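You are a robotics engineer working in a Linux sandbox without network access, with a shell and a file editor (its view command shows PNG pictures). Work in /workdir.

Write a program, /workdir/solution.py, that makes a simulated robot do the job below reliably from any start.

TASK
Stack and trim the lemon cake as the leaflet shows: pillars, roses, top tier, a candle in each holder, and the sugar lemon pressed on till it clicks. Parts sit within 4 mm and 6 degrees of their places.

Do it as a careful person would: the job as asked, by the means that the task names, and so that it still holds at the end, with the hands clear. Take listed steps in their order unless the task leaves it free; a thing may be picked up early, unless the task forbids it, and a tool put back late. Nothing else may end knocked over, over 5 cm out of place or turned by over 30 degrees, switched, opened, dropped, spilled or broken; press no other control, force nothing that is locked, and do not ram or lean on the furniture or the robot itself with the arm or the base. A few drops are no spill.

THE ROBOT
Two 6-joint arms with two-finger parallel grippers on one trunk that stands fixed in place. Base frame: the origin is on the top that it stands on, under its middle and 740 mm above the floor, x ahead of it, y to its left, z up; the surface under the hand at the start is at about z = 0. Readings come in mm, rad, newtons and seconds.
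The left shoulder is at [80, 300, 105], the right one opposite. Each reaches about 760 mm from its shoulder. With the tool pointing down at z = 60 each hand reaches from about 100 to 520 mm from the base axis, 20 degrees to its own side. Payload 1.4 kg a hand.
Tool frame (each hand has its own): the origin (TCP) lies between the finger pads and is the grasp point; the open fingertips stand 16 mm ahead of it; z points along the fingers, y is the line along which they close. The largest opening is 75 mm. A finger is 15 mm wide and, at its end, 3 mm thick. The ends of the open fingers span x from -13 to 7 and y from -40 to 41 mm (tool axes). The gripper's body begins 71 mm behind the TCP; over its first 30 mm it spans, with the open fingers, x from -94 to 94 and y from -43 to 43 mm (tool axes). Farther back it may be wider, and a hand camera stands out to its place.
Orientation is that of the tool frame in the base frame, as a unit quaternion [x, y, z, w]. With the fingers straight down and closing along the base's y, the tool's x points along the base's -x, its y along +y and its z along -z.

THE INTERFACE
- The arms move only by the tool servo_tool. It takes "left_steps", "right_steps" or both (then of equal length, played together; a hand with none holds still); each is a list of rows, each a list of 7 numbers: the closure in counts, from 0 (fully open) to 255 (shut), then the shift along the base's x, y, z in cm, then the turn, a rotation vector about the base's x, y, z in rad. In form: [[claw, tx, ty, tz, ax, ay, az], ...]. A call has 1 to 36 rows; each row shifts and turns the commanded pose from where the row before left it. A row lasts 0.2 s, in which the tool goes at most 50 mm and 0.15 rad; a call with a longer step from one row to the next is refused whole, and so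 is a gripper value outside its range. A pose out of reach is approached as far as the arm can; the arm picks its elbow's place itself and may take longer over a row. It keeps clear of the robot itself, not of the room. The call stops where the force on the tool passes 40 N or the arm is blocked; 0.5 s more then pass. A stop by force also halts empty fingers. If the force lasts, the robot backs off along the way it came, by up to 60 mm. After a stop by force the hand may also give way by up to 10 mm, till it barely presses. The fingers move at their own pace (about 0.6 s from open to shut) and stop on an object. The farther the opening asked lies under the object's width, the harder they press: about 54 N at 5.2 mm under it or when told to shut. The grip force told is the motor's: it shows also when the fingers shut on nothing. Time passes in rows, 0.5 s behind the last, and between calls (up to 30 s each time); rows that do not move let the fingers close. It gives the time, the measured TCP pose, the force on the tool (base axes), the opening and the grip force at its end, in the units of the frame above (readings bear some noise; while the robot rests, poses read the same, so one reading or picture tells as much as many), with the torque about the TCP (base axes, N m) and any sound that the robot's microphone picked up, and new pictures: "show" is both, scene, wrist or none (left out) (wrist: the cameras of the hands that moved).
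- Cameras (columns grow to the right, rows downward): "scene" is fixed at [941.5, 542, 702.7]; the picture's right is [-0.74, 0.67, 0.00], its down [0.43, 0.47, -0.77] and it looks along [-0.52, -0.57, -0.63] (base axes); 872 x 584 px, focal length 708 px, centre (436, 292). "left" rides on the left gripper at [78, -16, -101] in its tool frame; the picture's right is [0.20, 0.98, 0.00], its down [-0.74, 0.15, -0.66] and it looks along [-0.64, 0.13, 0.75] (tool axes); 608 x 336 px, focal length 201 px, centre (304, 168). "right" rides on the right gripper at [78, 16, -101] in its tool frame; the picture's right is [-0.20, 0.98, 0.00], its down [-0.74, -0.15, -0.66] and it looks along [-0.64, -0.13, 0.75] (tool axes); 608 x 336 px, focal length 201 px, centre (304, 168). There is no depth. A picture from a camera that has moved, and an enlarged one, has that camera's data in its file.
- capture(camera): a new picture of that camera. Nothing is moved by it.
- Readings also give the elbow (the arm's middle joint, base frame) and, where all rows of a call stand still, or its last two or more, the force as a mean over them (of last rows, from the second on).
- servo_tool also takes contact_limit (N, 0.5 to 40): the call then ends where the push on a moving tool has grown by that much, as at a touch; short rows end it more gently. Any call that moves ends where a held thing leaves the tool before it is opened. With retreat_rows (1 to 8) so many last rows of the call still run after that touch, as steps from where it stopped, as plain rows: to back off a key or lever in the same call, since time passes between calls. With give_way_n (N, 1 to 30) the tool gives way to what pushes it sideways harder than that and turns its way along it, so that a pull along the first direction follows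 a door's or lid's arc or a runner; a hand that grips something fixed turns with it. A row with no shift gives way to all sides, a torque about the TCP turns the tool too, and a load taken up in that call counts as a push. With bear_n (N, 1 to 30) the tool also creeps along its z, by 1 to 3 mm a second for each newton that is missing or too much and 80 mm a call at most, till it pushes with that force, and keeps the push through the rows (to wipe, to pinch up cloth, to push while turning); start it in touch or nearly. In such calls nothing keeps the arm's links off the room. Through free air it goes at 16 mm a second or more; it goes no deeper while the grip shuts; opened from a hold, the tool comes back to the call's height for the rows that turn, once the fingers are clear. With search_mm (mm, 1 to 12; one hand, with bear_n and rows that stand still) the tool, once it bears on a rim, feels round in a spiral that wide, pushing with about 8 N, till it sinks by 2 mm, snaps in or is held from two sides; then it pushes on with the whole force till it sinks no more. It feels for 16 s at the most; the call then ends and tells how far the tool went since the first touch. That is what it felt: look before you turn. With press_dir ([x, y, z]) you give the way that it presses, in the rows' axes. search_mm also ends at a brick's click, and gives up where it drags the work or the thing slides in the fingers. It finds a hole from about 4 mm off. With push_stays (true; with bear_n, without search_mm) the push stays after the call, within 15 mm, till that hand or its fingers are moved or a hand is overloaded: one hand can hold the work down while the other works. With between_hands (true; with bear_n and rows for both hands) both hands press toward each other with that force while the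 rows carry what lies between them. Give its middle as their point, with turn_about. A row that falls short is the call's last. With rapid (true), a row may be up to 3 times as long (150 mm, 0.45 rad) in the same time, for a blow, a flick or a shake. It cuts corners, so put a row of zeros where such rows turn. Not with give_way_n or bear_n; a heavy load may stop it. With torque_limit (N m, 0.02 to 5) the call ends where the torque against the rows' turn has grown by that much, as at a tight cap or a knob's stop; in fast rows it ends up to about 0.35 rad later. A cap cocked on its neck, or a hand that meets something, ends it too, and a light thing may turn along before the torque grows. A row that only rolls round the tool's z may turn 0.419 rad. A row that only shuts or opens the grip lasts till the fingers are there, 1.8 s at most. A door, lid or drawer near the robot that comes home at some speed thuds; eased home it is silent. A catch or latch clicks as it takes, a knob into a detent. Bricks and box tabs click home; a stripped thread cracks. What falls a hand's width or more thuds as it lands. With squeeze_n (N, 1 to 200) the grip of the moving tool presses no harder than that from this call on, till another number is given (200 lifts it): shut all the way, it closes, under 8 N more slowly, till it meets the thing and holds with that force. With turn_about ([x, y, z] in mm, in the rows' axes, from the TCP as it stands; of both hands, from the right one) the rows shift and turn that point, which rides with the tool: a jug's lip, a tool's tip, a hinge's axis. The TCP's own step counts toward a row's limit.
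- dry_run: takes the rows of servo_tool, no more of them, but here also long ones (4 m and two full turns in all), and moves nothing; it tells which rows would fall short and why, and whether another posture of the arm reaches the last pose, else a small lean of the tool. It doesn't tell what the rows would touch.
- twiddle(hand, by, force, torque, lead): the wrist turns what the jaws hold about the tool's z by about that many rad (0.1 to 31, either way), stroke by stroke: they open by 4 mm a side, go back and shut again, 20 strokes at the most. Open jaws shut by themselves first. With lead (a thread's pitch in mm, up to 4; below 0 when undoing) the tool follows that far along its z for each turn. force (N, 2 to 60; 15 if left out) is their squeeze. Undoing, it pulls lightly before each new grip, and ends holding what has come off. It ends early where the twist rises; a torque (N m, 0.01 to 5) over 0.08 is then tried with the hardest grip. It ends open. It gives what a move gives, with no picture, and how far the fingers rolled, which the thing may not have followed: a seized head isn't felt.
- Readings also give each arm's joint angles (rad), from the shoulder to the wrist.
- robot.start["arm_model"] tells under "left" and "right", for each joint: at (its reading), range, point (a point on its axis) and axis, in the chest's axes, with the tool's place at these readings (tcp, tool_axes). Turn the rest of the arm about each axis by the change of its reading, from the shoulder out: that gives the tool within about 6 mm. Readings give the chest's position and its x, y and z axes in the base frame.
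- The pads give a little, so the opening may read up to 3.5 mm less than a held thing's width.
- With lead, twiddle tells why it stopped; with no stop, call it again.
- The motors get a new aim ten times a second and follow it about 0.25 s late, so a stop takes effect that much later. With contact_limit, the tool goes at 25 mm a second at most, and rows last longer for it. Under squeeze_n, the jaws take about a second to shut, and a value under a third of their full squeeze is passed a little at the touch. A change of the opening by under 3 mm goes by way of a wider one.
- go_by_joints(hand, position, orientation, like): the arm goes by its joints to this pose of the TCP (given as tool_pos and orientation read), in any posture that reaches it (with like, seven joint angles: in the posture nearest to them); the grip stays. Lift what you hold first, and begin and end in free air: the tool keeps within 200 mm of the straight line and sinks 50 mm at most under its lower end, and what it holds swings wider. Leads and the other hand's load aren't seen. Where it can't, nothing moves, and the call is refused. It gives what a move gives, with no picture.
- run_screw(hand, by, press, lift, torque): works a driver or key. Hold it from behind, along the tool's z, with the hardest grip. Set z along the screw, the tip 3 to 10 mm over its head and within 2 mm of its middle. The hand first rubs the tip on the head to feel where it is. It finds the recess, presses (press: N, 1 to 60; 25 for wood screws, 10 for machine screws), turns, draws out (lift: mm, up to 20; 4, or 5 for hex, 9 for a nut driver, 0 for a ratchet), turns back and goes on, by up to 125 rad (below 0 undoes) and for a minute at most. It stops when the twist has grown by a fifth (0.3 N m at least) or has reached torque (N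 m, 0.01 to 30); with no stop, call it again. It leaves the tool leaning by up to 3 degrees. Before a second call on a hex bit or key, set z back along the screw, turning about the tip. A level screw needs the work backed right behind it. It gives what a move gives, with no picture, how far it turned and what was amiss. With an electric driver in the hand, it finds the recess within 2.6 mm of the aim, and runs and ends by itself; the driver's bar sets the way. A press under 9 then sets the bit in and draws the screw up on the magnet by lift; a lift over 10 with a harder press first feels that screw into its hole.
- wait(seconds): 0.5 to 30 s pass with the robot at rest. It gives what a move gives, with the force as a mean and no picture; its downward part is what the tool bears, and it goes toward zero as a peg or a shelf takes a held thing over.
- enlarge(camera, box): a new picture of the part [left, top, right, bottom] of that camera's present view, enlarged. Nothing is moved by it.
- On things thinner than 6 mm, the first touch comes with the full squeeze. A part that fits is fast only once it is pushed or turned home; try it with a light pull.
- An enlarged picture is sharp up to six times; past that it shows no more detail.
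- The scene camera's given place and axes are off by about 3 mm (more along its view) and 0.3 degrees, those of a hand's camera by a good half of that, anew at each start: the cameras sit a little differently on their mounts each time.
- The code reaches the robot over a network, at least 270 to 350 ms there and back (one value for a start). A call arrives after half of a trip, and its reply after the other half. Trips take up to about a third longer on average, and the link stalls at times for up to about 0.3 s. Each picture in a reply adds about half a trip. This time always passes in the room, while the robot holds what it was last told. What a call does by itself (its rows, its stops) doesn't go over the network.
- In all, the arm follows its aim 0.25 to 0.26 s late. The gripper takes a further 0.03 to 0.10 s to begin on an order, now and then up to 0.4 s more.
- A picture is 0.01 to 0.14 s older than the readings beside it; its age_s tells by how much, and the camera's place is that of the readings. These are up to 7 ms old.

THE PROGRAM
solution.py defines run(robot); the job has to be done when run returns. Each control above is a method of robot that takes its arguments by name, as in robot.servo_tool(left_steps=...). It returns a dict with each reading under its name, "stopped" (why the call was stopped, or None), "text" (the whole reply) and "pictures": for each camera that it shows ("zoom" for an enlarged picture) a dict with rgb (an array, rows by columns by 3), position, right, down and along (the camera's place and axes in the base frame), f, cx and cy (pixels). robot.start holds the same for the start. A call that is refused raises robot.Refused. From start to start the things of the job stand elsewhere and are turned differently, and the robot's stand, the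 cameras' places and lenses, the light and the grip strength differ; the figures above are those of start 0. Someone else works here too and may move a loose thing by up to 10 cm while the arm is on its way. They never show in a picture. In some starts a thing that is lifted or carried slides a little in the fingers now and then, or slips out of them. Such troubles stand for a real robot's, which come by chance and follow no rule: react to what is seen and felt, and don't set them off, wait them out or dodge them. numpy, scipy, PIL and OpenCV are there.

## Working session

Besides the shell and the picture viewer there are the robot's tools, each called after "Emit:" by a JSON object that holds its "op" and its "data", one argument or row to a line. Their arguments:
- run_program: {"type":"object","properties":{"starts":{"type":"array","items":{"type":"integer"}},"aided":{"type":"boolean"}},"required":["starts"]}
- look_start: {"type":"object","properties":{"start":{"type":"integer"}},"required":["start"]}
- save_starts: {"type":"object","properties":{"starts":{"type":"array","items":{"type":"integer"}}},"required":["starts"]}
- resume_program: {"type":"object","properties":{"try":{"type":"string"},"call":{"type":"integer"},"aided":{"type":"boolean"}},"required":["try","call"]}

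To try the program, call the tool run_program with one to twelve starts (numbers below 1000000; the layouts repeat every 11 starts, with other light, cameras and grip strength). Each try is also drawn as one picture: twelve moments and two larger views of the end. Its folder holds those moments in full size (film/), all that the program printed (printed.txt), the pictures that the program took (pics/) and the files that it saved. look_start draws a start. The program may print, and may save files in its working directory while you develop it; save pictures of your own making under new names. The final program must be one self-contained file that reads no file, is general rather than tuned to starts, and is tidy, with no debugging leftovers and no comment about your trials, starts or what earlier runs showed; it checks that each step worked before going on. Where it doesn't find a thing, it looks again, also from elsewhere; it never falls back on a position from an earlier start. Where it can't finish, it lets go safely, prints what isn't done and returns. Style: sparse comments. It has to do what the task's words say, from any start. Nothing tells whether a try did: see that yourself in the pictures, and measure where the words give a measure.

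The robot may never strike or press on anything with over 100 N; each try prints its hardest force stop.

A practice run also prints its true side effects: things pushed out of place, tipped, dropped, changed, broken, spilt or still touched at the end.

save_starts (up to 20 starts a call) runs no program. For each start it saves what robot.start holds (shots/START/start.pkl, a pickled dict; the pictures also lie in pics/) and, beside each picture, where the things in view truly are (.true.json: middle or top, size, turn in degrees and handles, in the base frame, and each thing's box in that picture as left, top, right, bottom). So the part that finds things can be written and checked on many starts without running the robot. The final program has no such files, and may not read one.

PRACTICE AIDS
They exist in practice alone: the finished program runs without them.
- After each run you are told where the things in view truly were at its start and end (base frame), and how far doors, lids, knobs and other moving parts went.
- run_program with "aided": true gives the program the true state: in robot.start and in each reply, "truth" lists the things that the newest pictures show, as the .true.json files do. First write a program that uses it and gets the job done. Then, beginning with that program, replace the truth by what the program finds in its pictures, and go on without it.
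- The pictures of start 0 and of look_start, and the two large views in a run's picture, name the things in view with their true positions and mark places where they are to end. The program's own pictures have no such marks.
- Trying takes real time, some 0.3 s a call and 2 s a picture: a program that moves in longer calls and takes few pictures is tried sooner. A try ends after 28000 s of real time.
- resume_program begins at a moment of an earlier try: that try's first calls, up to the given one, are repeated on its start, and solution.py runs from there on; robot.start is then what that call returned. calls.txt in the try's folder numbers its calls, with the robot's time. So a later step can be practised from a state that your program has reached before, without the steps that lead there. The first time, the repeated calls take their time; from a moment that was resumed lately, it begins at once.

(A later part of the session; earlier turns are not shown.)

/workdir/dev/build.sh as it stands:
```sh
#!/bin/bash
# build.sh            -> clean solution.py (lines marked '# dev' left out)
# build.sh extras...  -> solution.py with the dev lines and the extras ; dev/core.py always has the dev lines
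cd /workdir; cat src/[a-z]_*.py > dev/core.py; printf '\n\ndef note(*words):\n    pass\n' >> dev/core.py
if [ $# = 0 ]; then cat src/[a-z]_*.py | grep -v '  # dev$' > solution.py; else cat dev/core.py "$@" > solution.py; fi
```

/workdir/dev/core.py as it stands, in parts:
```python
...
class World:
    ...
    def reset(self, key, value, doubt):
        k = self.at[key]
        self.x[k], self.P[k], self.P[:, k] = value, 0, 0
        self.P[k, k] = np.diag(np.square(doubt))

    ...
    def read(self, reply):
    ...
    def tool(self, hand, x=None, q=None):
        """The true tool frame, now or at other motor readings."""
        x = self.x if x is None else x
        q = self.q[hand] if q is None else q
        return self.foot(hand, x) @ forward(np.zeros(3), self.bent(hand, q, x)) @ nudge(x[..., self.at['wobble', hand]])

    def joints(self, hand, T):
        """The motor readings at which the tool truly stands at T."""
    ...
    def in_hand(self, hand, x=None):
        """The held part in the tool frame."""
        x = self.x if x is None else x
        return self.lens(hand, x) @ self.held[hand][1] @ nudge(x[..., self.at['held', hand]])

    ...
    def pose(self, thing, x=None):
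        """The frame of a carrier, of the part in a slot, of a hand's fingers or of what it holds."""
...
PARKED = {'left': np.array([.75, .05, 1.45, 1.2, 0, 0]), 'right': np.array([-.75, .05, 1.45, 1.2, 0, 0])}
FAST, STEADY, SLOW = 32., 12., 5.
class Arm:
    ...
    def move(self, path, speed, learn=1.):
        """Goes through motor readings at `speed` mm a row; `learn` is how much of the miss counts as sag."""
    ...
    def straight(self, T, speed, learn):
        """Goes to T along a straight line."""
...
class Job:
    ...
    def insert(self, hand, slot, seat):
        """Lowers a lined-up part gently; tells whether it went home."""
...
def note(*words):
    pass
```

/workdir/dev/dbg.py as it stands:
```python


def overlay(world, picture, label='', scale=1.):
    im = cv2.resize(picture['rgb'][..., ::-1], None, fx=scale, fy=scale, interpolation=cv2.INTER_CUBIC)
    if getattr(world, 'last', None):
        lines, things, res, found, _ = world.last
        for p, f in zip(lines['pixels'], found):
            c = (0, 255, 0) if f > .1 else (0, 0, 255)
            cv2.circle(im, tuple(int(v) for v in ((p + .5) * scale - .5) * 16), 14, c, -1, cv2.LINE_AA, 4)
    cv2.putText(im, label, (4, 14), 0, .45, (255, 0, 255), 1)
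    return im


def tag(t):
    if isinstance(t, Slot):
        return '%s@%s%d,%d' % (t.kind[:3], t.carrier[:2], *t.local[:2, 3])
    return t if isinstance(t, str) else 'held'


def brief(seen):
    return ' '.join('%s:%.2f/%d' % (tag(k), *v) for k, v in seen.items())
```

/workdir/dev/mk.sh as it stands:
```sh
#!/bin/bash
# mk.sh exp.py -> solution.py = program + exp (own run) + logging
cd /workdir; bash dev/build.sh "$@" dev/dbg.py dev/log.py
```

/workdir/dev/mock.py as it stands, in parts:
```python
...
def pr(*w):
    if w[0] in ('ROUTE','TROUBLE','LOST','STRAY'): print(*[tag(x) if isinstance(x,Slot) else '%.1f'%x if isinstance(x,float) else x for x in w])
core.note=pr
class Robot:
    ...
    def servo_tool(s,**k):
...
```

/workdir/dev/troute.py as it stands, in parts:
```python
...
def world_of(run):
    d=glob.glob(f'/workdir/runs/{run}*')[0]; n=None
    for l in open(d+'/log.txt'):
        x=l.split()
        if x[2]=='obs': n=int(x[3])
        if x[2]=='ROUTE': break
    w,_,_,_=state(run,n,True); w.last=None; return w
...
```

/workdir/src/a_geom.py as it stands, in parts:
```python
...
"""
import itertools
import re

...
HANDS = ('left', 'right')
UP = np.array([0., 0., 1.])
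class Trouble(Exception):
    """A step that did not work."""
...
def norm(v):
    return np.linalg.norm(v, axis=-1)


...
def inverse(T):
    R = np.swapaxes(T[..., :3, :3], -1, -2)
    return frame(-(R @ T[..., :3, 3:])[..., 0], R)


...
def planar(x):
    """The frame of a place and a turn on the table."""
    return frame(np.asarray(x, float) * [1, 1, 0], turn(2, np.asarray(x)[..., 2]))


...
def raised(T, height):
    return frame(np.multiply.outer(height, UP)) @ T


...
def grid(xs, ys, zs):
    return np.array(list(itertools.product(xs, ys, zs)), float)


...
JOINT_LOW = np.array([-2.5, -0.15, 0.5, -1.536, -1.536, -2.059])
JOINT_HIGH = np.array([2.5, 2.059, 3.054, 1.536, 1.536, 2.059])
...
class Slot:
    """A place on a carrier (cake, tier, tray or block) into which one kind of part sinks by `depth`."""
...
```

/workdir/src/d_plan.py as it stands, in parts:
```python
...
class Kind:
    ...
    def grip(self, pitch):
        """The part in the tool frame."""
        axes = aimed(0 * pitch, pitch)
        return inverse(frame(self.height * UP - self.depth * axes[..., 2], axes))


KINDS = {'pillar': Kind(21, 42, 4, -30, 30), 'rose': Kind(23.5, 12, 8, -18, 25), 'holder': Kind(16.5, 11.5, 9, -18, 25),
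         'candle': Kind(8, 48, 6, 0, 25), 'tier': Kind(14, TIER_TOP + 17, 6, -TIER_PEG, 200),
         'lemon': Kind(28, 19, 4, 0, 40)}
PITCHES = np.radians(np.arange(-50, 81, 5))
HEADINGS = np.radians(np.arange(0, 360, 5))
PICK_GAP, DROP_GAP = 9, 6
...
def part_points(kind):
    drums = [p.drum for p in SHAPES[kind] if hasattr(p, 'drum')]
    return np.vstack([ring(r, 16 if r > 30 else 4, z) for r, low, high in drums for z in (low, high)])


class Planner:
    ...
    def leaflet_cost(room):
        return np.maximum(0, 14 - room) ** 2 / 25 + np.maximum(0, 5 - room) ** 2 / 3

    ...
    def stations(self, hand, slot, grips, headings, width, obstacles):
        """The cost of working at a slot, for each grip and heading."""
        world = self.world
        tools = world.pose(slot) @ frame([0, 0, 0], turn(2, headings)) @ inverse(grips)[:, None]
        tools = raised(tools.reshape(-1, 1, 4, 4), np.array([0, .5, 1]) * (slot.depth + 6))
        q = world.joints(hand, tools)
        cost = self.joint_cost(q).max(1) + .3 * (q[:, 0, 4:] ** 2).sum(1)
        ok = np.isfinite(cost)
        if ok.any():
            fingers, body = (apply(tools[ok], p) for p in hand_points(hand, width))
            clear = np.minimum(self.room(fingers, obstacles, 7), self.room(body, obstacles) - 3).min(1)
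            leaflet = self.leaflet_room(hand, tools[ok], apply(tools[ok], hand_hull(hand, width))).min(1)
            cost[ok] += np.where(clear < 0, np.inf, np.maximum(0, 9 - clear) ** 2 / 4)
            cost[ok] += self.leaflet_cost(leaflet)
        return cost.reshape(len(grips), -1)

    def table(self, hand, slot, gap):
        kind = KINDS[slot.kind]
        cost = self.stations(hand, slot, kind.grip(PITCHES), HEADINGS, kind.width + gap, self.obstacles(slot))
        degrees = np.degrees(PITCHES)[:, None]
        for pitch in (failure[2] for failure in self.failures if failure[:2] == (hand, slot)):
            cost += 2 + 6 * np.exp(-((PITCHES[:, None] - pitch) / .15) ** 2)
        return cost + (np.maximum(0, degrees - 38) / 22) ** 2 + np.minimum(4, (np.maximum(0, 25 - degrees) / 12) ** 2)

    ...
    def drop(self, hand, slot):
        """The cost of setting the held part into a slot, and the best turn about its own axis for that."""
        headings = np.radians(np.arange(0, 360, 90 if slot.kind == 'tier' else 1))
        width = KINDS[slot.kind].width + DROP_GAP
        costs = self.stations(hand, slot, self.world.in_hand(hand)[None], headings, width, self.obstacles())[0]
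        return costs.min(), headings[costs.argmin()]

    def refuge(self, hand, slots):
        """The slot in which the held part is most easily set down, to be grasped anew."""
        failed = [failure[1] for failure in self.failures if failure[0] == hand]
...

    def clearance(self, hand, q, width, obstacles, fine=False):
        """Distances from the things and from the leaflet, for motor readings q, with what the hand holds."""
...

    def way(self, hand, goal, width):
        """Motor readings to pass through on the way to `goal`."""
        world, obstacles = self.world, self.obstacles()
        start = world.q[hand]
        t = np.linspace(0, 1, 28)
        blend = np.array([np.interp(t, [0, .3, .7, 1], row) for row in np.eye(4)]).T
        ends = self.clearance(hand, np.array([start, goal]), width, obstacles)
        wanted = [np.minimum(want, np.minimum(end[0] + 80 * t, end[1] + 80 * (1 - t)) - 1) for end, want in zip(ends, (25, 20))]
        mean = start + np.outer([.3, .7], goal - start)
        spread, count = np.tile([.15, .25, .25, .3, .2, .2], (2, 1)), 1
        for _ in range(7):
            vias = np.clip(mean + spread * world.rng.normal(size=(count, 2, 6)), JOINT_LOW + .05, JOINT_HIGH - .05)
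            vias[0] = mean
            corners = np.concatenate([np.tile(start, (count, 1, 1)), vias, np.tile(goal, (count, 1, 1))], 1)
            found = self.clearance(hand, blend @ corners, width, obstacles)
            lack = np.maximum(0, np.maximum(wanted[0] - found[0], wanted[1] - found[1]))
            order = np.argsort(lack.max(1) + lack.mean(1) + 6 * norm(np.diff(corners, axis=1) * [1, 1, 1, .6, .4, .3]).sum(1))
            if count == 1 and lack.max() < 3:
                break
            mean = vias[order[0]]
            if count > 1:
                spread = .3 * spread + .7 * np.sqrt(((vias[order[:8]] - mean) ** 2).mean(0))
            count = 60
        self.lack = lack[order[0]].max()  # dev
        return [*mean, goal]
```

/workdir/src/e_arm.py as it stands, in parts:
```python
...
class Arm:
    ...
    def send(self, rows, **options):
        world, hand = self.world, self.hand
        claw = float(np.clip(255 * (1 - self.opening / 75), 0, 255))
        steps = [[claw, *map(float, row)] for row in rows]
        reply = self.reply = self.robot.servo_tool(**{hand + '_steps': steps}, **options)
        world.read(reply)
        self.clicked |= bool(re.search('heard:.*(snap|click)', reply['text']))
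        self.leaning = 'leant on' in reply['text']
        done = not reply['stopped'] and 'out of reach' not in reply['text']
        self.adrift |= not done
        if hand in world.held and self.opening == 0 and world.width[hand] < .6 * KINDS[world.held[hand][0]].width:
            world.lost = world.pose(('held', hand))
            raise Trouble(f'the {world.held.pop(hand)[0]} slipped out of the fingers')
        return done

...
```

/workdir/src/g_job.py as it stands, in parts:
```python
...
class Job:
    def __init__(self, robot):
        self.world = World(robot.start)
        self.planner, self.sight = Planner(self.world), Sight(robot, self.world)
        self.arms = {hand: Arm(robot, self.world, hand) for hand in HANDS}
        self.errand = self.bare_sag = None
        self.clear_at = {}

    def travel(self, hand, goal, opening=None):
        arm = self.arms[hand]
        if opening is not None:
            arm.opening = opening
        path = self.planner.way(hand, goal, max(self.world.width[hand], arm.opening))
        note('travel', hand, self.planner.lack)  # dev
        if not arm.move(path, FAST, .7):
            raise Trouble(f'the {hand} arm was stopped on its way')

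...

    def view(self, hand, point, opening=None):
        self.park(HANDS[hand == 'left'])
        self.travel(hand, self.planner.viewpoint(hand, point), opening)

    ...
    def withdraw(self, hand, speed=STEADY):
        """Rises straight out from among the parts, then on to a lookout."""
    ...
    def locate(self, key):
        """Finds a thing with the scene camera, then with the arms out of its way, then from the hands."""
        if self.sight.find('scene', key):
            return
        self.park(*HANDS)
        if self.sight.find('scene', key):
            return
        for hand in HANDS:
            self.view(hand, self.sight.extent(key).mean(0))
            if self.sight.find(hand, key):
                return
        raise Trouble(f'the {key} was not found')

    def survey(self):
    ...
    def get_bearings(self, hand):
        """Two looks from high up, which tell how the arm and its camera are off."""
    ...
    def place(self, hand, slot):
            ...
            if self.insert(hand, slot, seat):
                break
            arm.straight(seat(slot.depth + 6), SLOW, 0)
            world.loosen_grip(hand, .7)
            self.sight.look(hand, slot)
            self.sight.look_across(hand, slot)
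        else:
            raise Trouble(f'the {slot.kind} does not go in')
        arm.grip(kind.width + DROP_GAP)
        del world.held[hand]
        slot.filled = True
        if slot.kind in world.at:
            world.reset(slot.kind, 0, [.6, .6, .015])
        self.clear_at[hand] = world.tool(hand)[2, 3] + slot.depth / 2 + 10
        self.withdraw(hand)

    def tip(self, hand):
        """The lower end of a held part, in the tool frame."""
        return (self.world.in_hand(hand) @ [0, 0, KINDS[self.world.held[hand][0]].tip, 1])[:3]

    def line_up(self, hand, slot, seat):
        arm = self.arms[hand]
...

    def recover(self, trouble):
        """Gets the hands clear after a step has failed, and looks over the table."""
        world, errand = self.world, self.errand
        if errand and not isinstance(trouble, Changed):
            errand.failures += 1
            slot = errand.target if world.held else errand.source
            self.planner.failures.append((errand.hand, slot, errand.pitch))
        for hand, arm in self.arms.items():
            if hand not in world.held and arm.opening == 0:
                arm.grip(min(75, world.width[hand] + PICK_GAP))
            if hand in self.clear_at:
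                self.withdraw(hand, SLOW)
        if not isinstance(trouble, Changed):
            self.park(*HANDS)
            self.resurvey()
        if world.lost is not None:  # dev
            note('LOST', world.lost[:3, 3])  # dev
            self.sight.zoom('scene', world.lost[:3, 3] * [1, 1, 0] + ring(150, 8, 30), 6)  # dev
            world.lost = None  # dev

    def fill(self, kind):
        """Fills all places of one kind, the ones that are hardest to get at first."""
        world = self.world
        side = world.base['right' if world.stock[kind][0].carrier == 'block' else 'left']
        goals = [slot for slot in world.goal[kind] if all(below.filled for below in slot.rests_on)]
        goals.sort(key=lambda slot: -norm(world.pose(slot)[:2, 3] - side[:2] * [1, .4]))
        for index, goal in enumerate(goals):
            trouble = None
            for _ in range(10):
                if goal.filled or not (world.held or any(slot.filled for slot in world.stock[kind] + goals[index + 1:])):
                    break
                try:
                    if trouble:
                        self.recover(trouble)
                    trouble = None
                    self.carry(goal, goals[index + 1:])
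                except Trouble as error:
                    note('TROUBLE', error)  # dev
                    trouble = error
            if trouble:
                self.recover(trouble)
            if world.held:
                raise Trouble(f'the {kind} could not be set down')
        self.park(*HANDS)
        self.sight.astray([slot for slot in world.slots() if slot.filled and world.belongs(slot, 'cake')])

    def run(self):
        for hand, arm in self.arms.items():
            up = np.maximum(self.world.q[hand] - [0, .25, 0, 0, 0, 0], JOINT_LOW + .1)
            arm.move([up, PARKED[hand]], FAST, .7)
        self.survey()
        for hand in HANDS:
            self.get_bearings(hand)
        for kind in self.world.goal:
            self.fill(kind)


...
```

```bash
cd /workdir && cat dev/stats.py | head -40; d=$(ls -d runs/019_start48*); grep -n "ROUTE\|TROUBLE" $d/log.txt | tail -22; n=$(grep -n "ROUTE holder" $d/log.txt | tail -1 | cut -d: -f1); sed -n "$n,\$p" $d/log.txt | grep -v "obs \|leaflet\|check " | head -70 | cut -c1-170
```

```text
import sys,glob,re,numpy as np
nums=lambda l:[float(x) for x in re.findall(r'-?\d+\.?\d*',l)]
for d in sorted(sum([glob.glob(f'/workdir/runs/{a}*') for a in sys.argv[1:]],[])):
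    o=d.split('/')[-1]+':'; last=None
    for l in open(d+'/log.txt'):
        w=l.split()
        if len(w)<3: continue
        if w[2]=='ROUTE':
            o+=(' | '+w[3] if w[3]!=last else '')+' %s%d'%(w[4][0],float(w[6]))+('(%.0f)'%float(w[5]) if float(w[5])>12 else ''); last=w[3]
        elif w[2]=='entered':
            m=nums(l.split('entered')[1]); o+='!' if m[2]>3 else '~' if np.hypot(*m[:2])>1.6 else ''
        elif w[2]=='SLID': o+='s'
        elif w[2]=='REPLY' and w[4:5] in (['hardest'],['stops']): pass
        elif w[2]=='REPLY': o+='{%s %s}'%(w[0],' '.join(w[3:]).replace('None ','')[:70])
        elif w[2] in('TROUBLE','STRAY'): o+='<%s %s>'%(w[0],' '.join(w[3:])[:44])
        elif w[2]=='pin' and int(w[0])>9: o+='[pin %s %s %s]'%(w[0],w[4],w[5])
        elif w[2]=='travel' and float(w[4])>8: o+='[lack %d]'%float(w[4])
    print(o[:700])
214: 139   235 ROUTE rose right 16.03 50.00 ros@tr-70,25 ros@ca-35,-60
267: 180   319 ROUTE rose left 13.00 40.00 ros@tr70,25 ros@ca35,-60
313: 212   389 ROUTE rose left 5.85 45.00 ros@tr0,25 ros@ca-34,60
351: 238   435 ROUTE rose right 0.81 50.00 ros@ca-34,60 ros@ca-70,0
390: 264   484 ROUTE rose left 0.04 25.00 ros@tr-70,-25 ros@ca70,0
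429: 294   532 ROUTE rose left 0.29 40.00 ros@tr0,-25 ros@ca-34,60
467: 319   574 ROUTE rose left 0.11 30.00 ros@tr70,-25 ros@ca35,60
542: 359   634 ROUTE tier right 2.46 55.00 tie@bl-132,-40 tie@ca0,0
606: 391   689 ROUTE holder right 2.48 50.00 hol@tr-82,78 hol@ti0,-34
629: 409   735 TROUBLE the right arm touches the leaflet
664: 431   772 ROUTE holder right 0.49 45.00 hol@tr-27,78 hol@ti-34,0
707: 463   825 ROUTE holder left 17.22 -50.00 hol@tr82,78 hol@ti0,34
774: 502   897 TROUBLE the holder slid in the fingers
935: 598  1079 TROUBLE the holder does not go in
1069: 669  1185 TROUBLE the holder does not go in
1085: 676  1207 TROUBLE the cake is not seen where it should be
1101: 682  1225 TROUBLE the cake is not seen where it should be
1117: 688  1242 TROUBLE the cake is not seen where it should be
1133: 694  1260 TROUBLE the cake is not seen where it should be
1149: 700  1277 TROUBLE the cake is not seen where it should be
1165: 706  1294 TROUBLE the cake is not seen where it should be
1181: 712  1312 TROUBLE the cake is not seen where it should be
 463   825 ROUTE holder left 17.22 -50.00 hol@tr82,78 hol@ti0,34
 463   825 travel right 0.00
 464   832 travel left 0.00
 467   836 look left 0.88 211.00 0.00 0 0.82 40.00
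 469   839 look left 0.89 195.00 0.00 0 0.70 40.00
 471   842 at grasp [ 0.09 -0.02  0.77]
 473   844 look left 0.91 191.00 0.00 0 0.71 31.00
 473   844 grasped 16.00 [0.09 0.   8.94] -0.00
 475   849 place 3.12
 475   849 travel left 30.62
 479   863 look left 0.92 383.00 0.79 34.00 0.00 0
 479   863 grip 0.79 34.00 1.00 34.00 6.39
 479   863 SLID [[ 1.22 -6.3   0.66]
 [-0.06  0.07  0.25]]
 480   863 ACROSS 1.00 35.00 [-5.82 -2.49 -1.46  0.  ]
 482   869 look left 0.93 287.00 0.71 34.00 0.00 0
 482   869 grip 0.71 34.00 1.00 35.00 5.66
 482   869 SLID [[ 0.94 -5.61  0.68]
 [-0.03 -0.08  0.34]]
 483   869 ACROSS 0.83 24.00 [-4.94 -2.62  0.23  0.  ]
 487   874 look left 0.91 322.00 0.80 35.00 0.00 0
 487   874 grip 0.80 35.00 1.00 35.00 4.98
 487   874 SLID [[ 0.4  -5.    0.69]
 [-0.21  0.28  0.38]]
 488   874 ACROSS 0.57 23.00 [-4.84 -2.63 -0.02  0.  ]
 488   874 hover [ 4.34 -6.36 -1.81]
 492   881 look left 0.96 278.00 0.77 35.00 0.00 0
 492   881 grip 0.77 35.00 1.00 35.00 5.07
 492   881 SLID [[ 0.31 -5.1   0.81]
 [-0.19  0.23  0.49]]
 493   881 ACROSS 0.88 24.00 [-4.73 -2.04  0.16  0.  ]
 493   881 hover [  8.55 -15.4    6.46]
 495   887   REPLY None the left upper arm leant on something, up to 4 N
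 497   889 look left 0.91 267.00 0.80 35.00 0.00 0
 497   889 grip 0.80 35.00 1.00 35.00 1.00
 497   889 hover [ 19.51 -21.64  -2.58]
 501   897 look left 0.91 266.00 0.68 34.00 0.00 0
 501   897 grip 0.68 34.00 1.00 34.00 4.82
 501   897 SLID [[ 0.91 -4.76  0.63]
 [-0.04  0.1   0.34]]
 502   897 ACROSS 0.50 24.00 [-4.57 -2.18  0.53  0.  ]
 502   897 TROUBLE the holder slid in the fingers
 507   908 place 16.29
 507   908 travel left 7.91
 510   914 look left 0.92 385.00 0.68 34.00 0.00 0
 510   914 grip 0.68 34.00 0.65 34.00 0.33
 512   918 look left 0.94 347.00 0.65 34.00 0.00 0
 512   918 grip 0.65 34.00 0.65 34.00 1.33
 516   922 look left 0.93 347.00 0.62 34.00 0.00 0
 516   922 grip 0.62 34.00 0.62 34.00 0.15
 516   922 hover [-0.6   0.82 -0.19]
 520   926 look left 0.93 347.00 0.68 34.00 0.00 0
 520   926 grip 0.68 34.00 0.65 34.00 0.42
 520   926 hover [-1.3   0.76 -0.91]
 523   930 look left 0.94 351.00 0.62 34.00 0.00 0
 523   930 grip 0.62 34.00 0.70 33.00 4.58
 523   930 hover [-0.16  0.1  -0.01]
 525   933 entered [1.06 0.08 3.62] [-0.5  0.6  0.7]
 526   933 look left 0.94 345.00 0.65 34.00 0.00 0
 526   933 grip 0.65 34.00 0.84 32.00 7.43
 526   933 SLID [[-1.52  7.38 -1.22]
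 [-0.23  0.07 -0.41]]
 527   933 ACROSS 0.92 13.00 [-2.92 -0.67  0.09  0.  ]
 529   942 look left 0.89 316.00 0.80 35.00 0.00 0
 529   942 grip 0.80 35.00 0.83 35.00 0.04
 530   942 ACROSS 0.75 24.00 [-2.63 -0.37  0.97  0.  ]
 534   951 look left 0.87 353.00 0.50 42.00 0.00 0
 534   951 grip 0.50 42.00 0.60 43.00 1.84
 534   951 SLID [[-1.42  1.14 -1.5 ]
 [ 0.    0.38 -0.85]]
```

```bash
cd /workdir && grep -h " travel " runs/017*/log.txt | awk '{print int($5/2)*2}' | sort -n | uniq -c; python dev/stats.py 019 | cut -c1-420; for s in 0 1 2 3 4 5 6 7 8 9 10; do python - <<E
import sys; sys.path.insert(0,'dev')
from troute import *
n=33+$s
w=world_of('017_start%d'%n) if n!=38 else world_of('019_start49')
print($s, *[np.r_[w.x[w.at[k]][:2],np.degrees(w.x[w.at[k]][2])].round() for k in ('cake','tray','block')], np.r_[w.leaflet[:2],np.degrees(w.leaflet[2])].round(), w.base['left'], w.base['right'])
E
done
```

```text
    632 0
     16 2
019_start44: | pillar r50 l45 r45 r60 r45 | rose r45(21)[lack 25]{188 the right upper arm leant on something, up to 5 N}<189 the right arm touches the leaflet>[lack 27] l40[lack 27]{206 stopped in row 22 (left hand): the arm was blocked (upper arm on somet}<206 the left arm was stopped on its way>{207 anchored}{208 the left upper arm leant on something, up to 7 N | hardest press of ba}[lack 27] r50[lack 28]{241 the r
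019_start45: | pillar l60 r60 r55 l35 r55 | rose l-45(22) l30(22) r65(17)[pin 231 tier 0.30][pin 234 tier 0.99] l25 l55 l30 l30 | tier r70 | holder l55 l40 l45 l35 | candle l50 l40 l45 l40 | lemon l55[lack 20]{604 heard: thud, thud, thud, thud}[pin 608 cake 0.56][pin 612 cake 0.56][pin 615 cake 0.80][pin 630 cake 0.57][pin 633 cake 0.57][pin 636 cake 0.80]<637 the cake is not seen where it should be>[pin 643 cake 0.5
019_start46: | pillar l60 r50 r55s l25 r50 | rose l15 l20 l25 l30 l25 l25 | tier l55[lack 24] | holder l25 l25 l25 l25 | candle l30 l30 l30 l25 | lemon l40{620 heard: snap}
019_start47: | pillar r45~ l40 r50 r65ssss r45 | rose l40 l50 l25 r45[lack 27][lack 33] l20(15)[lack 29] l35 l35 | tier r35 | holder l45 l40 l45 l35 | candle l50 l45 l45 l40 | lemon r45{711 heard: snap}
019_start48: | pillar r50 r35 r50 r40 | rose r50(16)[lack 25][lack 25] l40(13)[lack 26] l45 r50 l25 l40 l30 | tier r55 | holder r50[lack 32][lack 34]{407 the right upper arm leant on something, up to 5 N}<409 the right arm touches the leaflet> r45 l-50(17)[lack 30]ssss{495 the left upper arm leant on something, up to 4 N}s<502 the holder slid in the fingers>!ss!s!!<598 the holder does not go in>[lack 19]s!<669 the ho
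019_start49: | pillar r45 r40 r40s r30 | rose r50(16)[lack 30]{141 the right upper arm leant on something, up to 4 N}[lack 30] r20 l50[lack 34] r55[lack 32]{227 stopped in row 2 (right hand): the force on the tool passed its limit }{230 anchored}s l55[lack 34]{267 the left upper arm leant on something, up to 5 N | stops so far: 1, th}<268 the left arm touches the leaflet> r25 l35 l30~ | tier r30 | holder l55 r40 l55 
019_start50: | pillar r60 r45 r50 r35s | rose r45(24)[lack 22]{156 the right upper arm leant on something, up to 4 N}<157 the right arm touches the leaflet>[lack 23] l40 r25 l40(14) r35 l40 r25 l40 l50 l40 | tier r30 | holder r50 r40 l45 l45 | candle r40 r45 l45 l45 | lemon r45{728 heard: snap}
019_start51: | pillar r45 r35 r40 r35 | rose l45(35) r40(29){167 the right upper arm leant on something, up to 5 N}<168 the right arm touches the leaflet> l-50(21) l45 r40 l50 l45 r40 l45 | tier r45 | holder l55 r60 l55 r40 l55 l55(13) | candle l55 r50 l55 r40 l55 l55 | lemon r55{811 heard: snap}
019_start52: | pillar r45 r35 r35 r25 | rose r50(13)[lack 29]{126 the right upper arm leant on something, up to 4 N}<128 the right arm touches the leaflet> l25[lack 34] r20[lack 34] l55(17) r25 l40[lack 16] r40 l25 l40 l30 | tier r50 | holder l55 r45[lack 38][pin 476 cake 0.89]<476 something was moved> r45 l-50(16)s<516 the holder slid in the fingers>!!!!<577 the holder does not go in>!!!!<633 the holder does not go 
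019_start53: | pillar r45 l55[lack 24]{55 the left upper arm leant on something, up to 5 N}s r50 r55 | rose l45 l35 l40 l40 l25 l40 | tier r55s | holder l45 r55[lack 34]{390 stopped in row 27 (right hand): the arm was blocked (upper arm on some}<390 the right arm was stopped on its way>{391 anchored}{392 the right upper arm leant on something, up to 15 N | hardest press of } l45 l35 l40 | candle l45 l50 l40 l40 | lem
019_start54: | pillar l65 r50 r65~s r45 | rose l50 l15 l35 l25 l25 l25 | tier r55 | holder l40 l40~s l25 l30 | candle l30 l35 l30 l25 | lemon r60{600 heard: snap}
019_start62: | pillar r50 r35 r40 r35 | rose l45(28) r40(20) l55(19) l45 r40 l45 l45 r40 l45 | tier r40 | holder l55 r60 l55 r40 l55 l55(13) | candle l60 r50 l60 r40 l60 l60 | lemon r50{864 heard: snap}
0 [467. -13.  82.] [491. 258.  85.] [ 410. -250.   97.] [275. -23.  -2.] [ 60. 300.  -0.] [  60. -300.   -0.]
1 [500.  70.  79.] [501. 367.  80.] [ 416. -206.   92.] [297. -29.  -9.] [ 60. 300.  -0.] [  60. -300.   -0.]
2 [398. 141.  87.] [456. 414.  80.] [ 365. -112.  105.] [257.  20.  -0.] [ 60. 300.  -0.] [  60. -300.   -0.]
3 [475. -40.  63.] [506. 252.  82.] [ 399. -292.   82.] [267. -27.   2.] [ 60. 300.  -0.] [  60. -300.   -0.]
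4 [491. -43.  73.] [503. 260. 101.] [ 394. -274.  101.] [280.  -1.   4.] [ 60. 300.  -0.] [  60. -300.   -0.]
5 [485. -89.  76.] [505. 283.  77.] [ 429. -315.   92.] [289.  -4.   4.] [ 60. 300.  -0.] [  60. -300.   -0.]
6 [445. -27.  94.] [509. 252. 100.] [ 400. -250.   93.] [291. -35.  -6.] [ 60. 300.  -0.] [  60. -300.   -0.]
7 [491. -42.  97.] [513. 234.  99.] [ 418. -293.  117.] [299.  11.   1.] [ 60. 300.  -0.] [  60. -300.   -0.]
8 [464. -78.  83.] [511. 239.  94.] [ 418. -308.   88.] [299.   0.   6.] [ 60. 300.  -0.] [  60. -300.   -0.]
9 [473. -15. 108.] [505. 294.  77.] [ 420. -299.   94.] [279.   1.   4.] [ 60. 300.  -0.] [  60. -300.   -0.]
10 [409.  66.  86.] [516. 338.  85.] [ 387. -158.   97.] [265.  -9.  -2.] [ 60. 300.  -0.] [  60. -300.   -0.]
```

```bash
cd /workdir && cat dev/slides.py; for d in runs/019_start4[4-79]* runs/019_start5[0134]* runs/019_start62*; do awk -v d=$(basename $d) '/ROUTE/{k=$4; ph="pick"} / place /{ph="carry"} /hover/{ph="hover"} /entered/{ph="in"} /SLID/{a=$0; getline; getline; getline; print d, k, ph, a, "|", $3,$4,$5,$6,$7,$8,$9}' $d/log.txt; done | cut -c1-150
```

```text
from off import *
for d in sorted(sum([glob.glob(f'/workdir/runs/{a}*') for a in sys.argv[1:]],[])):
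    run=d.split('/')[-1]; n=None; o=''; top=0; seen=False; W=[]
    for l in open(d+'/log.txt'):
        x=l.split()
        if len(x)<3: continue
        if x[2]=='obs' and x[4] in HANDS: n=int(x[3])
        if x[2]=='grasped': seen=False; w0=float(x[3])
        if x[2]=='entered' and not seen:
            seen=True; w,h,pic,a=state(run,n); kind=w.held[h][0]; k=KINDS[kind]; P=np.outer([k.tip,k.height],UP)
            T0=w.lens(h)@w.held[h][1]; d_=apply(w.in_hand(h),P)-apply(T0,P); m=norm(d_).max(); top=max(top,m); W.append(w.width[h]-w0)
            if m>2.2 or abs(W[-1])>.6: o+=' %s@%s tip%s grip%s dw%.1f'%(kind,x[0],d_[0].round(1),d_[1].round(1),W[-1])
    print(run[-2:],'max %.1f'%top,o)
019_start46 pillar in  117   201 SLID [[-1.39  0.57 -2.54] | ACROSS 1.00 36.00 [0.6 0.67 0.5 0.
019_start47 pillar carry  133   222 SLID [[ 0.01  0.74 -4.43] | ACROSS 0.93 76.00 [3.95 3.1 1.27 0.
019_start47 pillar carry  136   226 SLID [[-0.51  0.16 -1.56] | ACROSS 0.93 84.00 [1.84 1.72 0.88 0.
019_start47 pillar carry  140   230 SLID [[-0.18  0.59 -2.65] | ACROSS 0.92 85.00 [2.2 1.86 0.49 0.
019_start47 pillar in  144   235 SLID [[-0.53  0.15 -2.16] | ACROSS 0.90 62.00 [2.7 1.45 0.99 0.
019_start49 pillar in   99   170 SLID [[-0.93 -0.35  1.61] | ACROSS 1.00 29.00 [-0.37 0.08 0.97 0.
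019_start49 rose carry  241   445 SLID [[-0.99  0.2  -0.52] | ACROSS 1.00 4.00 [-0.54 -0.77 -0.82 0.
019_start50 pillar in  145   243 SLID [[-0.9  -0.53 -0.94] | ACROSS 0.88 48.00 [1.25 2.79 1.92 0.
019_start53 pillar in   79   143 SLID [[ 1.38  0.55 -3.78] | ACROSS 0.98 61.00 [ 1. -1.54 0.87
019_start53 tier in  357   615 SLID [[ 0.17 -1.34  0.95] | ACROSS 0.99 137.00 [-2.03 -0.91 1.08 0.
019_start54 pillar in  116   213 SLID [[-1.41  1.88 -5.24] | ACROSS 0.90 70.00 [-0.5 0.25 1.25 0.
019_start54 holder in  398   719 SLID [[-0.45  0.62  1.21] | ACROSS 0.00 0 [-0.5 0.38 -0.01 0.
```

```bash
cd /workdir && python - <<'E'
s=open('src/d_plan.py').read()
s=s.replace("PITCHES = np.radians(np.arange(-50, 81, 5))","PITCHES = np.radians(np.arange(0, 81, 5))")
s=s.replace("""            cost[ok] += np.where(clear < 0, np.inf, np.maximum(0, 9 - clear) ** 2 / 4)
            cost[ok] += self.leaflet_cost(leaflet)
""","""            cost[ok] += np.where((clear < 0) | (leaflet < -15), np.inf, np.maximum(0, 9 - clear) ** 2 / 4)
            cost[ok] += self.leaflet_cost(leaflet)
""")
s=s.replace("np.minimum(4, (np.maximum(0, 25 - degrees) / 12) ** 2)","(np.maximum(0, 25 - degrees) / 12) ** 2")
old=s[s.index("    def way(self"):]
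new='''    def way(self, hand, goal, width):
        """Motor readings to pass through on the way to `goal`, and how much room that way lacks."""
        world, obstacles = self.world, self.obstacles()
        start = world.q[hand]
        t = np.linspace(0, 1, 28)
        blend = np.array([np.interp(t, [0, .3, .7, 1], row) for row in np.eye(4)]).T
        ends = self.clearance(hand, np.array([start, goal]), width, obstacles)
        wanted = [np.minimum(want, np.minimum(end[0] + 80 * t, end[1] + 80 * (1 - t)) - 1)
                  for end, want in zip(ends, (25, 20))]
        mean, count = start + np.outer([.3, .7], goal - start), 1
        spread = wide = np.tile([.15, .25, .25, .3, .2, .2], (2, 1))
        for stage in range(19):
            vias = np.clip(mean + spread * world.rng.normal(size=(count, 2, 6)), JOINT_LOW + .05, JOINT_HIGH - .05)
            vias[0] = mean
            corners = np.concatenate([np.tile(start, (count, 1, 1)), vias, np.tile(goal, (count, 1, 1))], 1)
            found = self.clearance(hand, blend @ corners, width, obstacles)
            lack = np.maximum(0, np.maximum(wanted[0] - found[0], wanted[1] - found[1]))
            length = norm(np.diff(corners, axis=1) * [1, 1, 1, .6, .4, .3]).sum(1)
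            order = np.argsort(lack.max(1) + lack.mean(1) + 6 * length)
            mean, worst, count = vias[order[0]], lack[order[0]].max(), 60
            if stage % 6:
                spread = .3 * spread + .7 * np.sqrt(((vias[order[:8]] - mean) ** 2).mean(0))
            elif worst < 3 + stage / 2:
                break
            else:
                spread = wide
        return [*mean, goal], worst
'''
s=s.replace(old,new); open('src/d_plan.py','w').write(s)

s=open('src/g_job.py').read()
old=s[s.index("    def travel(self"):s.index("    def view(self")]
new='''    def travel(self, hand, goal, opening=None, squeeze_past=10):
        arm = self.arms[hand]
        if opening is not None:
            arm.opening = opening
        path, lack = self.planner.way(hand, goal, max(self.world.width[hand], arm.opening))
        note('travel', hand, lack)  # dev
        if lack > squeeze_past:
            raise Trouble(f'the {hand} arm has no free way')
        if not arm.move(path, FAST if lack < 10 else STEADY, .7):
            raise Trouble(f'the {hand} arm was stopped on its way')

    def park(self, *hands):
        for hand in hands:
            if norm(self.world.q[hand] - PARKED[hand]) > .1:
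                self.travel(hand, PARKED[hand], squeeze_past=22)

'''
s=s.replace(old,new)
old=s[s.index("    def run(self):"):]
new='''    def lay_down(self, hand):
        """Lowers a part that cannot be placed onto a free spot of the table, and lets go."""
        world, planner, kind = self.world, self.planner, self.world.held[hand][0]
        places = world.base[hand] + grid((130, 170, 210, 250), np.arange(-90, 91, 45), [-KINDS[kind].tip])
        room = planner.room(places[:, None] + part_points(kind) * [1, 1, 0] + 20 * UP, planner.obstacles())
        spot = planner.refuge(hand, [Slot(kind, 'room', place, 20) for place in places[room >= min(15, room.max())]])
        seat = world.pose(spot) @ planar([0, 0, planner.drop(hand, spot)[1]]) @ inverse(world.in_hand(hand))
        self.travel(hand, world.joints(hand, raised(seat, 30)))
        self.arms[hand].straight(seat, SLOW, 0)
        self.let_go(hand, KINDS[kind].width + 20, 40)

    def give_up(self):
        """Leaves both hands empty and clear, as far as that can be done without harm."""
        for hand in HANDS:
            with contextlib.suppress(*self.setbacks):
                self.get_clear(hand)
                if hand in self.world.held:
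                    self.lay_down(hand)
            with contextlib.suppress(*self.setbacks):
                self.park(hand)

    def work(self):
        for hand, arm in self.arms.items():
            up = np.maximum(self.world.q[hand] - [0, .25, 0, 0, 0, 0], JOINT_LOW + .1)
            arm.move([up, PARKED[hand]], FAST, .7)
        self.survey()
        for hand in HANDS:
            self.get_bearings(hand)
        for kind in self.world.goal:
            self.fill(kind)

    def run(self):
        try:
            self.work()
        except self.setbacks as setback:
            print('Stopped:', setback)
            self.give_up()
        for kind, slots in self.world.goal.items():
            missing = sum(not slot.filled for slot in slots)
            if missing:
                print(f'Not done: {kind} ({missing} of {len(slots)} not in place)')


def run(robot):
    Job(robot).run()
'''
s=s.replace(old,new)
s=s.replace("""        self.clear_at = {}

""","""        self.clear_at = {}
        self.setbacks = Trouble, robot.Refused, np.linalg.LinAlgError

""")
s=s.replace("""        arm.grip(kind.width + DROP_GAP)
        del world.held[hand]
        slot.filled = True
        if slot.kind in world.at:
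            world.reset(slot.kind, 0, [.6, .6, .015])
        self.clear_at[hand] = world.tool(hand)[2, 3] + slot.depth / 2 + 10
        self.withdraw(hand)
""","""        slot.filled = True
        if slot.kind in world.at:
            world.reset(slot.kind, 0, [.6, .6, .015])
        self.let_go(hand, kind.width + DROP_GAP, slot.depth / 2 + 10)

    def let_go(self, hand, opening, rise):
        del self.world.held[hand]
        self.arms[hand].grip(opening)
        self.clear_at[hand] = self.world.tool(hand)[2, 3] + rise
        self.withdraw(hand)
""")
s=s.replace("""        for hand, arm in self.arms.items():
            if hand not in world.held and arm.opening == 0:
                arm.grip(min(75, world.width[hand] + PICK_GAP))
            if hand in self.clear_at:
                self.withdraw(hand, SLOW)
""","""        for hand in HANDS:
            self.get_clear(hand)
""")
s=s.replace("""    def recover(self, trouble):""","""    def get_clear(self, hand):
        if hand not in self.world.held and self.arms[hand].opening == 0:
            self.arms[hand].grip(min(75, self.world.width[hand] + PICK_GAP))
        if hand in self.clear_at:
            self.withdraw(hand, SLOW)

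    def recover(self, trouble):""")
s=s.replace("""                except Trouble as error:
                    note""","""                except self.setbacks as error:
                    note""")
open('src/g_job.py','w').write(s)
s=open('src/a_geom.py').read()
s=s.replace("import itertools\n","import contextlib\nimport itertools\n"); open('src/a_geom.py','w').write(s)
s=open('dev/mock.py').read()
s=s.replace("    if w[0] in ('ROUTE'","    if w[0]=='travel' and w[2]>4 or w[0] in ('ROUTE'"); open('dev/mock.py','w').write(s)
E
bash dev/mk.sh; cd dev; (timeout 500 python mock.py 7 > /tmp/r1.txt 2>&1 & timeout 500 python mock.py 6 > /tmp/r2.txt 2>&1; wait); cat /tmp/r1.txt /tmp/r2.txt | cut -c1-90
```

```text
ROUTE pillar right 0.9 45.0 pil@bl-27,-30 pil@ca28,-28
ROUTE pillar right 0.1 35.0 pil@bl27,-30 pil@ca-28,-28
ROUTE pillar right 0.5 40.0 pil@bl-27,30 pil@ca28,28
ROUTE pillar right 0.6 35.0 pil@bl27,30 pil@ca-28,28
ROUTE rose left 25.4 45.0 ros@tr70,25 ros@ca35,60
ROUTE rose right 20.0 40.0 ros@ca35,60 ros@ca-35,-60
ROUTE rose left 19.6 55.0 ros@tr70,-25 ros@ca35,-60
ROUTE rose left 5.7 45.0 ros@tr0,25 ros@ca35,60
ROUTE rose right 0.3 40.0 ros@ca35,60 ros@ca-70,0
ROUTE rose left 1.9 45.0 ros@tr-70,25 ros@ca70,0
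ROUTE rose left 5.7 45.0 ros@tr-70,-25 ros@ca35,60
ROUTE rose right 0.3 40.0 ros@ca35,60 ros@ca-34,60
ROUTE rose left 0.6 45.0 ros@tr0,-25 ros@ca35,60
ROUTE tier right 0.2 40.0 tie@bl-132,-40 tie@ca0,0
ROUTE holder left 9.5 55.0 hol@tr82,78 hol@ti0,34
ROUTE holder right 2.8 55.0 hol@ti0,34 hol@ti0,-34
ROUTE holder left 7.5 55.0 hol@tr27,78 hol@ti0,34
ROUTE holder right 0.1 40.0 hol@ti0,34 hol@ti-34,0
ROUTE holder left 3.8 55.0 hol@tr-82,78 hol@ti34,0
ROUTE holder left 12.2 55.0 hol@tr-27,78 hol@ti0,34
ROUTE candle left 8.6 60.0 can@tr82,128 can@ti0,34
ROUTE candle right 0.6 50.0 can@ti0,34 can@ti0,-34
ROUTE candle left 7.9 60.0 can@tr27,128 can@ti0,34
ROUTE candle right 0.0 40.0 can@ti0,34 can@ti-34,0
ROUTE candle left 3.2 55.0 can@tr-27,128 can@ti34,0
ROUTE candle left 2.7 55.0 can@tr-82,128 can@ti0,34
ROUTE lemon right 3.6 50.0 lem@bl3,-100 lem@ti0,0
402 93.51860666275024 [True, True, True, True, True, True, True, True, True, True, True, T
ROUTE pillar right 1.9 55.0 pil@bl-27,-30 pil@ca28,-28
ROUTE pillar right 0.2 40.0 pil@bl27,-30 pil@ca-28,-28
ROUTE pillar right 1.3 45.0 pil@bl27,30 pil@ca28,28
ROUTE pillar right 0.6 35.0 pil@bl-27,30 pil@ca-28,28
ROUTE rose left 29.6 30.0 ros@tr0,-25 ros@ca70,0
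ROUTE rose left 24.5 65.0 ros@ca70,0 ros@ca-35,-60
ROUTE rose left 14.3 55.0 ros@tr70,25 ros@ca35,-60
ROUTE rose left 10.3 40.0 ros@tr-70,25 ros@ca-34,60
ROUTE rose right 0.1 30.0 ros@ca-34,60 ros@ca-70,0
ROUTE rose left 0.1 30.0 ros@tr-70,-25 ros@ca70,0
ROUTE rose left 5.2 40.0 ros@tr0,25 ros@ca-34,60
ROUTE rose left 0.3 30.0 ros@tr70,-25 ros@ca35,60
ROUTE tier right 0.4 45.0 tie@bl-132,-40 tie@ca0,0
ROUTE holder left 2.5 55.0 hol@tr82,78 hol@ti0,-34
ROUTE holder left 3.6 55.0 hol@tr27,78 hol@ti-34,0
ROUTE holder left 0.2 40.0 hol@tr-82,78 hol@ti34,0
ROUTE holder left 0.2 40.0 hol@tr-27,78 hol@ti0,34
ROUTE candle left 1.7 50.0 can@tr-82,128 can@ti0,-34
ROUTE candle left 1.5 50.0 can@tr-27,128 can@ti-34,0
ROUTE candle left 0.7 40.0 can@tr27,128 can@ti34,0
ROUTE candle left 0.7 40.0 can@tr82,128 can@ti0,34
ROUTE lemon right 4.3 55.0 lem@bl3,-100 lem@ti0,0
320 81.8942551612854 [True, True, True, True, True, True, True, True, True, True, True, Tr
```

```bash
cd /workdir && python - <<'E'
s=open('src/e_arm.py').read()
s=s.replace("""        reply = self.reply = self.robot.servo_tool(""","""        adrift, self.adrift = self.adrift, True
        reply = self.reply = self.robot.servo_tool(""").replace("        self.adrift |= not done\n","        self.adrift = adrift or not done\n")
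open('src/e_arm.py','w').write(s)
E
bash dev/mk.sh; python -c "import ast;ast.parse(open('solution.py').read())"; df -h /workdir | tail -1; du -sh runs
```

```text
/dev/vda        252G  9.0G   73G  12% /
7.5G	runs
```

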